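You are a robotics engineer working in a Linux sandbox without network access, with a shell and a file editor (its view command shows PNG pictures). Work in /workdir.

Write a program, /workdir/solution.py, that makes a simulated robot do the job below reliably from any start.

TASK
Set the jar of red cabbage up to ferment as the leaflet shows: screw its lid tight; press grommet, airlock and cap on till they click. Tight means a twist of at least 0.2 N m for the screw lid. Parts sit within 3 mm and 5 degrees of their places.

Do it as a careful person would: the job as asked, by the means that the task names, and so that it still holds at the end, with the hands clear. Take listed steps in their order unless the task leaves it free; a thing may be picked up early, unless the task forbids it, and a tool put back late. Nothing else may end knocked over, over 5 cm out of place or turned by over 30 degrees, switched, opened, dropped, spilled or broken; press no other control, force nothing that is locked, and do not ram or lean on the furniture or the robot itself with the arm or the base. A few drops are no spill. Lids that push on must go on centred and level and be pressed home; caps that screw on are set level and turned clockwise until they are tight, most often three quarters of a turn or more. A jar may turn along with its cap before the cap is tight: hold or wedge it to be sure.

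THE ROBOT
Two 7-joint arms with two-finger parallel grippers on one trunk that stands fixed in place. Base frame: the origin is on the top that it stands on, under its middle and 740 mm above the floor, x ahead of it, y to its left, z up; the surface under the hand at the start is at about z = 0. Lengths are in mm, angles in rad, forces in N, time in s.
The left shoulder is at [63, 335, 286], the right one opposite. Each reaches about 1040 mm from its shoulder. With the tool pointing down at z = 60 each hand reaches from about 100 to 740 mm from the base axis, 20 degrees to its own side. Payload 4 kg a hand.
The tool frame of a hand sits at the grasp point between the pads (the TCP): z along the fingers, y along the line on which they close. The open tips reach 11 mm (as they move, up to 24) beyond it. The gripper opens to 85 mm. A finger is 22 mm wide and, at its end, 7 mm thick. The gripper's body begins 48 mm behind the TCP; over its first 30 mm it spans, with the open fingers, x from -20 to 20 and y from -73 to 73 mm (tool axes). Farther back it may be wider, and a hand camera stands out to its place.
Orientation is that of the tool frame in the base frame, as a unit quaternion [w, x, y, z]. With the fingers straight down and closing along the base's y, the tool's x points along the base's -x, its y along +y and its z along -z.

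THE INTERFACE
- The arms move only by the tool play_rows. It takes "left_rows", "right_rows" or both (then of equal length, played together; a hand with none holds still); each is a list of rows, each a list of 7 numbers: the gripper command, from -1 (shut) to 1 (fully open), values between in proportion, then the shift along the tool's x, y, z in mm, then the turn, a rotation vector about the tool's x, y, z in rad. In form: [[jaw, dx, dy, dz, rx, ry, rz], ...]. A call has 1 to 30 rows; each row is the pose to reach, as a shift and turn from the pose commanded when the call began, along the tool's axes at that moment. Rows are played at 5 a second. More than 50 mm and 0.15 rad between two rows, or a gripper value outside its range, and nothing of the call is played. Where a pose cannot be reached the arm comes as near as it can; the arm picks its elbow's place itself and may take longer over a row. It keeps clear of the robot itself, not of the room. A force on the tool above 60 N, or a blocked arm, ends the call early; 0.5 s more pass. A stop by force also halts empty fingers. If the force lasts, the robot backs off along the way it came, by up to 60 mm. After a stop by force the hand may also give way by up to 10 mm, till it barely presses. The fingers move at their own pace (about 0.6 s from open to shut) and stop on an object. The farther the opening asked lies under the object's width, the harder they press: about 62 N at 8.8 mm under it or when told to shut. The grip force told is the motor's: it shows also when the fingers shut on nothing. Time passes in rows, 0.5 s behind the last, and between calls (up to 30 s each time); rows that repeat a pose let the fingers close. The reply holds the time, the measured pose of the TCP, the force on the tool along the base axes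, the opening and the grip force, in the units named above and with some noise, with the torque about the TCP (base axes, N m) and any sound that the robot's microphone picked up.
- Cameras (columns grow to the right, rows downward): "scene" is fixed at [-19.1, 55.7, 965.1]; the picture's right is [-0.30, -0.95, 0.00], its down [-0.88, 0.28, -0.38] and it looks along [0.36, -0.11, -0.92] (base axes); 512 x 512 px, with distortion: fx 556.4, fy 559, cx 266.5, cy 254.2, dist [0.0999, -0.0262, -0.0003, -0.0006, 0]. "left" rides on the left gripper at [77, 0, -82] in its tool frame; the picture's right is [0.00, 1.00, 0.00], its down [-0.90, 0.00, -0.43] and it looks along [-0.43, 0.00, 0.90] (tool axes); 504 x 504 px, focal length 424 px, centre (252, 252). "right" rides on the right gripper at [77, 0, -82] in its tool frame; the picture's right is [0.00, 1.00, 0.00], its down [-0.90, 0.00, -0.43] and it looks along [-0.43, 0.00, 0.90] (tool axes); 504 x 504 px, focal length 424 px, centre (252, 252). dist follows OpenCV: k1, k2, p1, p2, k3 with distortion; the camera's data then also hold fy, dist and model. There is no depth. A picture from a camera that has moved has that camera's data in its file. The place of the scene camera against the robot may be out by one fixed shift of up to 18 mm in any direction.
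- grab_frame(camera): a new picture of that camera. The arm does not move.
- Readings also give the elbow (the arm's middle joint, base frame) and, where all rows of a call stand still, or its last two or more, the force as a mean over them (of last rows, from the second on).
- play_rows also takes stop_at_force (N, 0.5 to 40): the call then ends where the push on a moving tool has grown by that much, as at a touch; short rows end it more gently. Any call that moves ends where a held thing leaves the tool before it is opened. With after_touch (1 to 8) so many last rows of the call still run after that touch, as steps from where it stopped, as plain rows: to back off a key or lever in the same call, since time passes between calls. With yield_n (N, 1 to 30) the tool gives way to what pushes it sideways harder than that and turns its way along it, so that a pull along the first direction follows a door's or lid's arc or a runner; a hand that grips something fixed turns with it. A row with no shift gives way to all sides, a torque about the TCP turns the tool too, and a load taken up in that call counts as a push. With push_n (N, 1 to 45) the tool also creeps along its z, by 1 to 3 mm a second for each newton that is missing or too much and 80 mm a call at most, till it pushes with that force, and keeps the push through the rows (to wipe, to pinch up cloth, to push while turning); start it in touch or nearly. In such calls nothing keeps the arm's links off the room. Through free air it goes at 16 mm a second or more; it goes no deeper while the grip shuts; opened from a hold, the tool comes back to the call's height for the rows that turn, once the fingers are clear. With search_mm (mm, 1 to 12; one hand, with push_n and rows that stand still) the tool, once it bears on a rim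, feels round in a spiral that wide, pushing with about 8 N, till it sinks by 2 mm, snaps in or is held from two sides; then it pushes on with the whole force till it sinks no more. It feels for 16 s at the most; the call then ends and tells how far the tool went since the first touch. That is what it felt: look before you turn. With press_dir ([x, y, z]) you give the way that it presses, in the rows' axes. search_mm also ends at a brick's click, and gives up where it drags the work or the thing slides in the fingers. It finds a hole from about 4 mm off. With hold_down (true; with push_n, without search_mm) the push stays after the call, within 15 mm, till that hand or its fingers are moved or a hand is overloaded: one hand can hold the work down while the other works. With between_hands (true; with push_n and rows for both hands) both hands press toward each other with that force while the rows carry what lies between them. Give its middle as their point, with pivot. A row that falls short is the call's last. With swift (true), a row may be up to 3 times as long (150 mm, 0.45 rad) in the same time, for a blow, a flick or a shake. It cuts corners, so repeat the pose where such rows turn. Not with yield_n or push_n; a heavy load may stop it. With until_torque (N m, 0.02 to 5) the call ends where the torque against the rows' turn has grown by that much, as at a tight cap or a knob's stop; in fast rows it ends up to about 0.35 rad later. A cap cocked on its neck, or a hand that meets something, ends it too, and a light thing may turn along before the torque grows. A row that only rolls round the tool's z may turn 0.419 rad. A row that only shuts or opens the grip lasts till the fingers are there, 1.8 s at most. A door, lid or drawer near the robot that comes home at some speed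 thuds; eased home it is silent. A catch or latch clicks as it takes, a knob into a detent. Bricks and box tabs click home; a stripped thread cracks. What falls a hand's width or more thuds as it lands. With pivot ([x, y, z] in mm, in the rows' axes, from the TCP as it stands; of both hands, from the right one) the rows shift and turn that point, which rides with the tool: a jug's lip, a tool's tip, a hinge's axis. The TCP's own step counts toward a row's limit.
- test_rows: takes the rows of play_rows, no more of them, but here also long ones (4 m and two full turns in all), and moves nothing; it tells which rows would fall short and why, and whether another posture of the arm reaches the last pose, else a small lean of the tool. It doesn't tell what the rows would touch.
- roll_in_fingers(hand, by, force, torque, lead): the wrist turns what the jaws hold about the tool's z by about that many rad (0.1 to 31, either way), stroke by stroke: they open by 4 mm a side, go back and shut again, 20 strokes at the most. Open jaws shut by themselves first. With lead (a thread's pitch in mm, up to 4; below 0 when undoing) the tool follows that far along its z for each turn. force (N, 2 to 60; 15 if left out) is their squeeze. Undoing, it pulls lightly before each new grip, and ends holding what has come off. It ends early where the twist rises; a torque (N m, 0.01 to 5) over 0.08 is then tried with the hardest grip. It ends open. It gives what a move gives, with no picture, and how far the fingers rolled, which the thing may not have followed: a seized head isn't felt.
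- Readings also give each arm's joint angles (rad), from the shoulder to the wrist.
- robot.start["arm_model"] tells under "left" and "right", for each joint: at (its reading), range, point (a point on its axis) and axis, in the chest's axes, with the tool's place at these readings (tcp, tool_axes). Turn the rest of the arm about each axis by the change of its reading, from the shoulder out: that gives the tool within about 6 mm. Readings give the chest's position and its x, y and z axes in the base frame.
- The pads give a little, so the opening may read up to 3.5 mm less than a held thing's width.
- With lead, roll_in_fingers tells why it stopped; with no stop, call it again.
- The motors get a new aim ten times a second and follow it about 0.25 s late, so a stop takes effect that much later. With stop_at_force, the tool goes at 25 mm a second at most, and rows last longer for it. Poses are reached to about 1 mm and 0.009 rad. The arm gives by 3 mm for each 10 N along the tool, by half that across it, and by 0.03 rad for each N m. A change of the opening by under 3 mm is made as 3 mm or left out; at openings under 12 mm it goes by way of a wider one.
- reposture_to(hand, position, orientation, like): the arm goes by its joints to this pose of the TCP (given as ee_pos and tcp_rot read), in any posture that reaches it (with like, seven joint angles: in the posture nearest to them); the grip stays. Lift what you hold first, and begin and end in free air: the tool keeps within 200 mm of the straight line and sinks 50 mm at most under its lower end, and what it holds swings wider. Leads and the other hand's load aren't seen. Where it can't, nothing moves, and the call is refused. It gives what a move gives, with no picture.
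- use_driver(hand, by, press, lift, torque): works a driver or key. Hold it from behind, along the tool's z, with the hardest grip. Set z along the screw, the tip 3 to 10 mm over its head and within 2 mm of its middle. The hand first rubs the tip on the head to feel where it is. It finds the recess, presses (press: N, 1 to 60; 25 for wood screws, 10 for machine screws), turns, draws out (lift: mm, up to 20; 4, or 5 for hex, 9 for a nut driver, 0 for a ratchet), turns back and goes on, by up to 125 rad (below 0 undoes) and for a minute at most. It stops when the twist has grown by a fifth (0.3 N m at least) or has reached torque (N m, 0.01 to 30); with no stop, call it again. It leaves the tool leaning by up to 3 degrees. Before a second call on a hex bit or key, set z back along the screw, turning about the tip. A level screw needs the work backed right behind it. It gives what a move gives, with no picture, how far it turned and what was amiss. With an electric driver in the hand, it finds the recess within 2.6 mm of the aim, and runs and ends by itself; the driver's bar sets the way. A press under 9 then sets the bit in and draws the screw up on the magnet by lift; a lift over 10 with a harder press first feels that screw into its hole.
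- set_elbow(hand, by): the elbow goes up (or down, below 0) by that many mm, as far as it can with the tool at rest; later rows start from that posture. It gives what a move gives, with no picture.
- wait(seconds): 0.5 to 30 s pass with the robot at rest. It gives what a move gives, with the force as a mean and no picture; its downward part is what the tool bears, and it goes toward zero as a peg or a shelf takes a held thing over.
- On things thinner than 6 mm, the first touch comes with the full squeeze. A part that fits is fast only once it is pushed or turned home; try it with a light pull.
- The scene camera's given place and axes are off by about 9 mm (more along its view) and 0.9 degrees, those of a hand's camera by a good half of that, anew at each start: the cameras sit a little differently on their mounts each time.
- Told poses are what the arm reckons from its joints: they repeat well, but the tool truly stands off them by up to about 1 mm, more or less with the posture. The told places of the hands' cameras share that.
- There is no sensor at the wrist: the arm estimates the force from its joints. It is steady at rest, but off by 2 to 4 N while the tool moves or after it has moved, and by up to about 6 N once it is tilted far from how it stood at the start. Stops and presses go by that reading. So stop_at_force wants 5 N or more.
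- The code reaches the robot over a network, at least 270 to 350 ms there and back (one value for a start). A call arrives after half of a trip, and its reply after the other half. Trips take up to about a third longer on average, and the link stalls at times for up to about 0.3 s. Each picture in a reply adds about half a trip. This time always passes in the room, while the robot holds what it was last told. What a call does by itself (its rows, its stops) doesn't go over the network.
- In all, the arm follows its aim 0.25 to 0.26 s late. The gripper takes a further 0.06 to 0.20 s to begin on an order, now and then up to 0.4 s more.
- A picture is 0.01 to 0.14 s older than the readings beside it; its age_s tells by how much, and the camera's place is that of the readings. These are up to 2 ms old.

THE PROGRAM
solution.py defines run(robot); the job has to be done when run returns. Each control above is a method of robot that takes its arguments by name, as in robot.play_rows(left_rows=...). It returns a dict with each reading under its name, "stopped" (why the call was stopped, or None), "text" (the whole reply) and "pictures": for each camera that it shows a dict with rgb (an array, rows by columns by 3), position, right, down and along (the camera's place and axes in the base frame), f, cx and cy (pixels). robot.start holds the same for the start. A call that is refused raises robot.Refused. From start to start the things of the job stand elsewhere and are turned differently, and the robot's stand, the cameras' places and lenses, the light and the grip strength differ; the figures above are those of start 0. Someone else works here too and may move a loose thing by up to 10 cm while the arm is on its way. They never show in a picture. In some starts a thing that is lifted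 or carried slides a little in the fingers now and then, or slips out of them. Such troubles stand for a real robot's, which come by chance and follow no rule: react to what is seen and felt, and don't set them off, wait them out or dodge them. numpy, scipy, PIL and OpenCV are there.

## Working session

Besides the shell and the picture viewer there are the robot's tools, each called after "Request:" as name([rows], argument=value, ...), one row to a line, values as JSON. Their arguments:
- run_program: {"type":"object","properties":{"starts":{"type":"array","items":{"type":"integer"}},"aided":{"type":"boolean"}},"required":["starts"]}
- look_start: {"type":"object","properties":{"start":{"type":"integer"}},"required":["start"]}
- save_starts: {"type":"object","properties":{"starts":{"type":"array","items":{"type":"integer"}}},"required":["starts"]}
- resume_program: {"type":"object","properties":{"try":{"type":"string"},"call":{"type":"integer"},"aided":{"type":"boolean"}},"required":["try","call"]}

Start 0 reads:
clock: 0.0
left_ee_pos: [459.8, 4.6, 393.3]
left_tcp_rot: [0.0, -0.001, 1.0, 0.0]
left_contact_force: [0.0, 0.0, 0.0]
left_ft_torque: [0.0, 0.0, 0.0]
left_gripper_width: 85.2
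left_grasp_force: 0.0
left_joint angles: [0.492, 0.541, -0.41, 0.892, 0.209, 1.744, 2.328]
left_elbow: [252.0, 233.9, 648.1]
right_ee_pos: [388.8, -379.3, 338.8]
right_tcp_rot: [0.0, -0.001, 1.0, 0.0]
right_contact_force: [0.0, 0.0, 0.0]
right_ft_torque: [0.0, 0.0, 0.0]
right_gripper_width: 85.2
right_grasp_force: 0.0
right_joint angles: [1.859, -0.667, 1.237, 1.726, 0.627, 1.649, 2.498]
right_elbow: [141.9, -572.1, 620.1]
chest position: [0.1, -0.1, 285.9]
chest axes: [[1.0, 0.0004, 0.0], [-0.0004, 1.0, 0.0], [0.0, 0.0, 1.0]]
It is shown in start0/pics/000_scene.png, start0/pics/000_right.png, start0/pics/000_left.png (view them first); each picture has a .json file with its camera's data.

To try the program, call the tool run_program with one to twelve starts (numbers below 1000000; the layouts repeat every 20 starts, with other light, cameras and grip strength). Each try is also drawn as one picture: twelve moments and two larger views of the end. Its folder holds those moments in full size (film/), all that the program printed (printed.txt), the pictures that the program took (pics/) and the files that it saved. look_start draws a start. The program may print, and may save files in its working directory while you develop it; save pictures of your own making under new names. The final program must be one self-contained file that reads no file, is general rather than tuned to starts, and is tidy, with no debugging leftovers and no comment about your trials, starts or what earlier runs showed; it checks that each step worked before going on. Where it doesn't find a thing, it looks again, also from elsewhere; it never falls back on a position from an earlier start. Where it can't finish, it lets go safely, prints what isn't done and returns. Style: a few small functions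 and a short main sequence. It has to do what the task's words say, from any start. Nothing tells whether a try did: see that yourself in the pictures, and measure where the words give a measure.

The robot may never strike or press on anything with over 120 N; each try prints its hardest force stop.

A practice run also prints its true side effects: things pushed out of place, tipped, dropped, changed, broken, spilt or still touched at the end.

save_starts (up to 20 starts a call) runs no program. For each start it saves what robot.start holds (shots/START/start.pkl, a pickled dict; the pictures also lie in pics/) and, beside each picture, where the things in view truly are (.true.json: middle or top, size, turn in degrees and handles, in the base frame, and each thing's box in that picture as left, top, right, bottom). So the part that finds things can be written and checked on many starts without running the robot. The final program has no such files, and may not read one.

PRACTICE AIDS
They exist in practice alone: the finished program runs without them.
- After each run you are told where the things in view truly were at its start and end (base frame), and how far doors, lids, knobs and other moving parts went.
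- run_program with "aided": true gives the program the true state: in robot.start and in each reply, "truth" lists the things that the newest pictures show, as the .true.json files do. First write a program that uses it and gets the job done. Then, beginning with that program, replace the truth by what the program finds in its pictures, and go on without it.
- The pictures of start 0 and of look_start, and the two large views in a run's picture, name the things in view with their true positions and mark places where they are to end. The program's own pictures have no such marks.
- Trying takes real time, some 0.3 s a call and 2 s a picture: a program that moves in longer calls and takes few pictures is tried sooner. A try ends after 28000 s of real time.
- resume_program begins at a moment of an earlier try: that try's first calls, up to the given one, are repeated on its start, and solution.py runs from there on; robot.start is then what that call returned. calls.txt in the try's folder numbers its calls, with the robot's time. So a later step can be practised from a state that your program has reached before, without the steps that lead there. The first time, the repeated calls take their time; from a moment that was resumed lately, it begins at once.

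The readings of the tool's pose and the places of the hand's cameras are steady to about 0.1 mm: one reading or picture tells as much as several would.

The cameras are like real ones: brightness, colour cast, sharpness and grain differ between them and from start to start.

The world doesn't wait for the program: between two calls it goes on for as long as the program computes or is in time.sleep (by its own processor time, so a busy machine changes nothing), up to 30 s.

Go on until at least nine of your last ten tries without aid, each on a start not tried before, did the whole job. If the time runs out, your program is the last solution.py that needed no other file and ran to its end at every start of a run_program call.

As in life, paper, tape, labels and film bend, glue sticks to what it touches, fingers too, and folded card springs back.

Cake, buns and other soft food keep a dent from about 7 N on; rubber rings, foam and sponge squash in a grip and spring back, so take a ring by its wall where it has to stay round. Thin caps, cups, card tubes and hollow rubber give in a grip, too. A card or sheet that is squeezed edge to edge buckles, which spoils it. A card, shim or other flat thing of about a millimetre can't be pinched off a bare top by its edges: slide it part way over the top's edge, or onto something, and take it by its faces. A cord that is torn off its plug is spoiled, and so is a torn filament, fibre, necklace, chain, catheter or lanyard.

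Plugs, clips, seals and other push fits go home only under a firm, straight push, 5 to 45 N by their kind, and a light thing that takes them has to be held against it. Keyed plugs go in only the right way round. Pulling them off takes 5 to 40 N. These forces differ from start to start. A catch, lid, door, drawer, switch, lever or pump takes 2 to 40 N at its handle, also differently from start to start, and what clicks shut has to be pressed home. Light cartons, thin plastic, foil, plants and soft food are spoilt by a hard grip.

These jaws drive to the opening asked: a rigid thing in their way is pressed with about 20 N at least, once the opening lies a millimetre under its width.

```bash
cd /workdir && ls -laR . | head -50 && cat start0/pics/*.json
```

```text
.:
total 16
drwxr-xr-x  4 agent agent 4096 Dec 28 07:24 .
drwxr-xr-x 22 root  root  4096 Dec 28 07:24 ..
drwxr-xr-x  2 agent agent 4096 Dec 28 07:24 pics
drwxr-xr-x  3 agent agent 4096 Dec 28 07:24 start0

./pics:
total 8
drwxr-xr-x 2 agent agent 4096 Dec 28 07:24 .
drwxr-xr-x 4 agent agent 4096 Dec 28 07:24 ..

./start0:
total 12
drwxr-xr-x 3 agent agent 4096 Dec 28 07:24 .
drwxr-xr-x 4 agent agent 4096 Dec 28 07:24 ..
drwxr-xr-x 2 agent agent 4096 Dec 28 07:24 pics

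./start0/pics:
total 1032
drwxr-xr-x 2 agent agent   4096 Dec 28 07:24 .
drwxr-xr-x 3 agent agent   4096 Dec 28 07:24 ..
-rw-r--r-- 1 agent agent    189 Jan  1  1970 000_left.json
-rw-r--r-- 1 agent agent 299368 Jan  1  1970 000_left.png
-rw-r--r-- 1 agent agent    195 Jan  1  1970 000_right.json
-rw-r--r-- 1 agent agent 287945 Jan  1  1970 000_right.png
-rw-r--r-- 1 agent agent    273 Jan  1  1970 000_scene.json
-rw-r--r-- 1 agent agent 442343 Jan  1  1970 000_scene.png
{"position": [382.3, 4.7, 474.7], "right": [-0.0011, 1.0, -0.0022], "down": [0.9024, 0.002, 0.431], "along": [0.431, -0.0014, -0.9024], "f": 424.0, "cx": 252.0, "cy": 252.0, "age_s": 0.112}{"position": [311.3, -379.2, 419.8], "right": [-0.0028, 1.0, -0.0025], "down": [0.9024, 0.0036, 0.4311], "along": [0.4311, -0.0011, -0.9024], "f": 424.0, "cx": 252.0, "cy": 252.0, "age_s": 0.104}{"position": [-19.1, 55.7, 965.1], "right": [-0.3014, -0.9535, 0.0], "down": [-0.8816, 0.2786, -0.381], "along": [0.3633, -0.1148, -0.9246], "f": 556.4, "cx": 266.5, "cy": 254.2, "fy": 559.0, "dist": [0.0999, -0.0262, -0.0003, -0.0006, 0], "model": "radial", "age_s": 0.11}
```

View /workdir/start0/pics/000_scene.png

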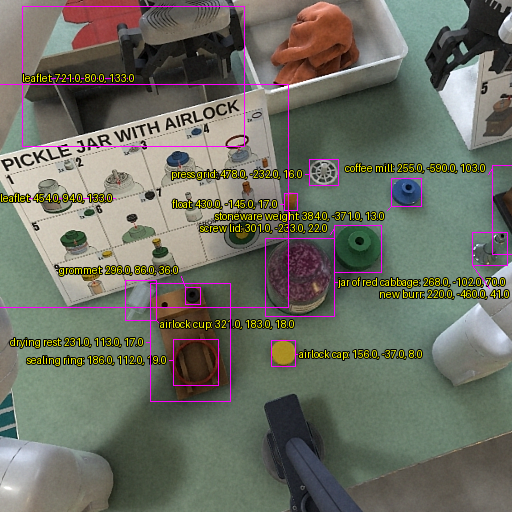

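View /workdir/start0/pics/000_right.png

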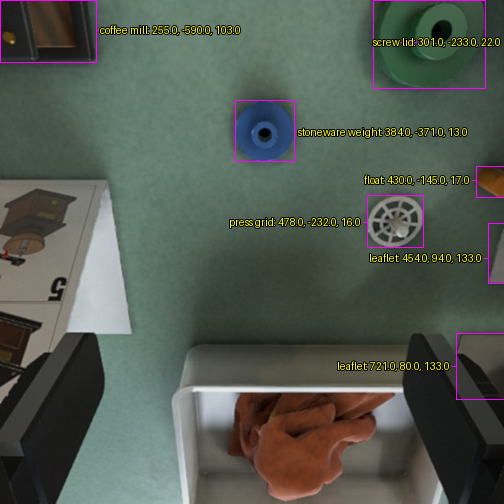

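View /workdir/start0/pics/000_left.png

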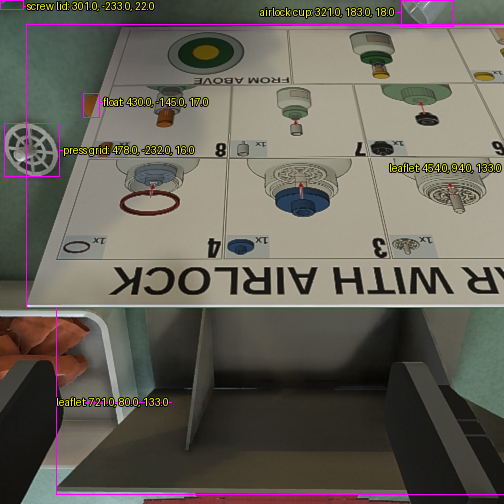

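Request:
save_starts(starts=[0,1,2,3,4,5,6,7,8,9,10,11,12,13,14,15,16,17,18,19])

```text
shots/0: start.pkl, pics/000_scene.true.json, pics/000_right.true.json, pics/000_left.true.json
shots/1: start.pkl, pics/000_scene.true.json, pics/000_right.true.json, pics/000_left.true.json
shots/2: start.pkl, pics/000_scene.true.json, pics/000_right.true.json, pics/000_left.true.json
shots/3: start.pkl, pics/000_scene.true.json, pics/000_right.true.json, pics/000_left.true.json
shots/4: start.pkl, pics/000_scene.true.json, pics/000_right.true.json, pics/000_left.true.json
shots/5: start.pkl, pics/000_scene.true.json, pics/000_right.true.json, pics/000_left.true.json
shots/6: start.pkl, pics/000_scene.true.json, pics/000_right.true.json, pics/000_left.true.json
shots/7: start.pkl, pics/000_scene.true.json, pics/000_right.true.json, pics/000_left.true.json
shots/8: start.pkl, pics/000_scene.true.json, pics/000_right.true.json, pics/000_left.true.json
shots/9: start.pkl, pics/000_scene.true.json, pics/000_right.true.json, pics/000_left.true.json
shots/10: start.pkl, pics/000_scene.true.json, pics/000_right.true.json, pics/000_left.true.json
shots/11: start.pkl, pics/000_scene.true.json, pics/000_right.true.json, pics/000_left.true.json
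shots/12: start.pkl, pics/000_scene.true.json, pics/000_right.true.json, pics/000_left.true.json
shots/13: start.pkl, pics/000_scene.true.json, pics/000_right.true.json, pics/000_left.true.json
shots/14: start.pkl, pics/000_scene.true.json, pics/000_right.true.json, pics/000_left.true.json
shots/15: start.pkl, pics/000_scene.true.json, pics/000_right.true.json, pics/000_left.true.json
shots/16: start.pkl, pics/000_scene.true.json, pics/000_right.true.json, pics/000_left.true.json
shots/17: start.pkl, pics/000_scene.true.json, pics/000_right.true.json, pics/000_left.true.json
shots/18: start.pkl, pics/000_scene.true.json, pics/000_right.true.json, pics/000_left.true.json
shots/19: start.pkl, pics/000_scene.true.json, pics/000_right.true.json, pics/000_left.true.json
```

```bash
cd /workdir && nproc && free -g && python3 -c "
import sys; print(sys.version)
import numpy, scipy, cv2, PIL; print(numpy.__version__, scipy.__version__, cv2.__version__, PIL.__version__)"; pip list 2>/dev/null
```

```text
2
               total        used        free      shared  buff/cache   available
Mem:               3           0           3           0           0           3
Swap:              0           0           0
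3.13.15 (main, Aug  5 2026, 12:25:43) [GCC 15.3.0]
2.3.5 1.16.1 4.12.0 12.3.0
```

```bash
cd /workdir && ls -R shots/0 && cat shots/0/pics/000_scene.true.json && python3 -c "
import pickle
s=pickle.load(open('shots/0/start.pkl','rb'))
for k,v in s.items():
    if k!='pictures': print(k, repr(v))
for k,v in s['pictures'].items():
    print(k,{a:b for a,b in v.items() if a!='rgb'})
"
```

```text
shots/0:
pics
start.pkl

shots/0/pics:
000_left.json
000_left.png
000_left.true.json
000_right.json
000_right.png
000_right.true.json
000_scene.json
000_scene.png
000_scene.true.json
{"time_s": 0.0, "things": [{"name": "jar of red cabbage", "centre": [268.0, -102.0, 70.0], "size": [116.0, 116.0, 140.0], "yaw": -90.0, "tilt": 0, "foot_top_z": [0.0, 140.0], "box": [265, 238, 334, 316]}, {"name": "press grid", "centre": [478.0, -232.0, 16.0], "size": [58.0, 58.0, 31.0], "yaw": 173.0, "tilt": 0, "foot_top_z": [0.0, 31.0], "box": [309, 159, 338, 185]}, {"name": "stoneware weight", "centre": [384.0, -371.0, 13.0], "size": [56.0, 56.0, 25.0], "yaw": 63.0, "tilt": 0, "foot_top_z": [0.0, 25.0], "box": [391, 178, 421, 206]}, {"name": "sealing ring", "centre": [186.0, 112.0, 19.0], "size": [77.0, 77.0, 6.0], "yaw": -90.0, "tilt": 0, "foot_top_z": [16.0, 23.0], "box": [173, 339, 218, 385]}, {"name": "float", "centre": [430.0, -145.0, 17.0], "size": [22.0, 22.0, 34.0], "yaw": -90.0, "tilt": 0, "foot_top_z": [0.0, 34.0], "box": [284, 193, 297, 210]}, {"name": "screw lid", "centre": [301.0, -233.0, 22.0], "size": [86.0, 86.0, 44.0], "yaw": -8.0, "tilt": 0, "foot_top_z": [0.0, 44.0], "box": [334, 225, 381, 272]}, {"name": "grommet", "centre": [296.0, 86.0, 36.0], "size": [26.0, 25.0, 18.0], "yaw": -90.0, "tilt": 0, "foot_top_z": [27.0, 45.0], "box": [185, 287, 200, 304]}, {"name": "airlock cup",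 "centre": [321.0, 183.0, 18.0], "size": [36.0, 36.0, 71.0], "yaw": 48.0, "tilt": 90, "foot_top_z": [-3.0, 39.0], "box": [125, 280, 156, 320]}, {"name": "airlock cap", "centre": [156.0, -37.0, 8.0], "size": [43.0, 43.0, 15.0], "yaw": 179.0, "tilt": 0, "foot_top_z": [0.0, 15.0], "box": [271, 340, 295, 366]}, {"name": "leaflet", "centre": [454.0, 94.0, 133.0], "size": [420.0, 193.0, 265.0], "yaw": -90.0, "tilt": 0, "foot_top_z": [0.0, 265.0], "box": [-3, 84, 288, 307]}, {"name": "new burr", "centre": [220.0, -460.0, 41.0], "size": [44.0, 44.0, 82.0], "yaw": -90.0, "tilt": 0, "foot_top_z": [0.0, 82.0], "box": [472, 232, 507, 265]}, {"name": "coffee mill", "centre": [255.0, -590.0, 103.0], "size": [136.0, 136.0, 206.0], "yaw": -90.0, "tilt": 0, "foot_top_z": [0.0, 206.0], "box": [492, 165, 534, 254]}, {"name": "leaflet", "centre": [721.0, 80.0, 133.0], "size": [420.0, 193.0, 265.0], "yaw": 90.0, "tilt": 0, "foot_top_z": [0.0, 265.0], "box": [22, 6, 244, 146]}, {"name": "drying rest", "centre": [231.0, 113.0, 17.0], "size": [90.0, 190.0, 34.0], "yaw": -90.0, "tilt": 0, "foot_top_z": [0.0, 34.0], "box": [150, 283, 230, 401]}]}stopped None
text 'clock: 0.0\nleft_ee_pos: [459.8, 4.6, 393.3]\nleft_tcp_rot: [0.0, -0.001, 1.0, 0.0]\nleft_contact_force: [0.0, 0.0, 0.0]\nleft_ft_torque: [0.0, 0.0, 0.0]\nleft_gripper_width: 85.2\nleft_grasp_force: 0.0\nleft_joint angles: [0.492, 0.541, -0.41, 0.892, 0.209, 1.744, 2.328]\nleft_elbow: [252.0, 233.9, 648.1]\nright_ee_pos: [388.8, -379.3, 338.8]\nright_tcp_rot: [0.0, -0.001, 1.0, 0.0]\nright_contact_force: [0.0, 0.0, 0.0]\nright_ft_torque: [0.0, 0.0, 0.0]\nright_gripper_width: 85.2\nright_grasp_force: 0.0\nright_joint angles: [1.859, -0.667, 1.237, 1.726, 0.627, 1.649, 2.498]\nright_elbow: [141.9, -572.1, 620.1]\nchest position: [0.1, -0.1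, 285.9]\nchest axes: [[1.0, 0.0004, 0.0], [-0.0004, 1.0, 0.0], [0.0, 0.0, 1.0]]'
clock 0.0
left_ee_pos [459.8, 4.6, 393.3]
left_tcp_rot [0.0, -0.001, 1.0, 0.0]
left_contact_force [0.0, 0.0, 0.0]
left_ft_torque [0.0, 0.0, 0.0]
left_gripper_width 85.2
left_grasp_force 0.0
left_joint angles [0.492, 0.541, -0.41, 0.892, 0.209, 1.744, 2.328]
left_elbow [252.0, 233.9, 648.1]
right_ee_pos [388.8, -379.3, 338.8]
right_tcp_rot [0.0, -0.001, 1.0, 0.0]
right_contact_force [0.0, 0.0, 0.0]
right_ft_torque [0.0, 0.0, 0.0]
right_gripper_width 85.2
right_grasp_force 0.0
right_joint angles [1.859, -0.667, 1.237, 1.726, 0.627, 1.649, 2.498]
right_elbow [141.9, -572.1, 620.1]
chest position [0.1, -0.1, 285.9]
chest axes [[1.0, 0.0004, 0.0], [-0.0004, 1.0, 0.0], [0.0, 0.0, 1.0]]
arm_model {'left': {'at': [0.49253, 0.54123, -0.40998, 0.89117, 0.20979, 1.74306, 2.32844], 'range': [[-3.05433, 3.05433], [-2.19911, 2.19911], [-3.05433, 3.05433], [0.03491, 2.53073], [-3.05433, 3.05433], [-2.04204, 2.04204], [-3.05433, 3.05433]], 'point': [[60.0, 330.0, -128.3], [62.5, 334.7, 0.0], [161.1, 289.1, 180.4], [251.9, 233.7, 362.0], [388.4, 80.5, 399.0], [460.0, 4.6, 417.1], [459.9, 4.5, 249.7]], 'axis': [[0.0, 0.0, -1.0], [0.4728, 0.8812, 0.0], [0.4539, -0.2436, 0.8571], [0.7347, 0.6466, -0.2054], [0.6774, -0.7154, 0.1713], [0.7261, 0.6876, -0.0001], [-0.0002, 0.0001, -1.0]], 'slides': [False, False, False, False, False, False, False], 'tcp': [459.8, 4.5, 107.6], 'tool_axes': [[-1.0, -0.0006, 0.0002], [-0.0006, 1.0, 0.0], [-0.0002, 0.0001, -1.0]]}, 'right': {'at': [1.85912, -0.66706, 1.23779, 1.72631, 0.62692, 1.64899, 2.49722], 'range': [[-3.05433, 3.05433], [-2.19911, 2.19911], [-3.05433, 3.05433], [0.03491, 2.53073], [-3.05433, 3.05433], [-2.04204, 2.04204], [-3.05433, 3.05433]], 'point': [[60.0, -330.0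, -128.3], [65.2, -328.5, 0.0], [108.3, -451.5, 165.3], [141.9, -572.3, 334.3], [304.4, -443.2, 354.3], [388.6, -379.4, 362.6], [388.5, -379.3, 195.2]], 'axis': [[0.0, 0.0, 1.0], [-0.9587, -0.2843, 0.0], [-0.1759, 0.5932, -0.7856], [-0.5245, 0.6188, 0.5847], [-0.7957, -0.6006, -0.0782], [-0.6024, 0.7982, -0.0001], [-0.0001, 0.0001, 1.0]], 'slides': [False, False, False, False, False, False, False], 'tcp': [388.5, -379.3, 53.1], 'tool_axes': [[-1.0, -0.0022, -0.0001], [-0.0022, 1.0, -0.0001], [0.0001, -0.0001, -1.0]]}}
scene {'position': array([-19.1,  55.7, 965.1]), 'right': array([-0.3014, -0.9535,  0.    ]), 'down': array([-0.8816,  0.2786, -0.381 ]), 'along': array([ 0.3633, -0.1148, -0.9246]), 'f': 556.4, 'cx': 266.5, 'cy': 254.2, 'fy': 559.0, 'dist': array([ 0.0999, -0.0262, -0.0003, -0.0006,  0.    ]), 'model': 'radial', 'age_s': 0.11}
right {'position': array([ 311.3, -379.2,  419.8]), 'right': array([-0.0028,  1.    , -0.0025]), 'down': array([0.9024, 0.0036, 0.4311]), 'along': array([ 0.4311, -0.0011, -0.9024]), 'f': 424.0, 'cx': 252.0, 'cy': 252.0, 'age_s': 0.104}
left {'position': array([382.3,   4.7, 474.7]), 'right': array([-0.0011,  1.    , -0.0022]), 'down': array([0.9024, 0.002 , 0.431 ]), 'along': array([ 0.431 , -0.0014, -0.9024]), 'f': 424.0, 'cx': 252.0, 'cy': 252.0, 'age_s': 0.112}
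```

```bash
cd /workdir && mkdir -p tmp && python3 -c "
from PIL import Image
for g in range(5):
    M=Image.new('RGB',(1536,1536))
    for i in range(4):
        im=Image.open(f'shots/{g*4+i}/pics/000_scene.png').convert('RGB').resize((768,768),Image.LANCZOS)
        M.paste(im,((i%2)*768,(i//2)*768))
    M.save(f'tmp/sc{g}.png')
"
```

```text
(no output)
```

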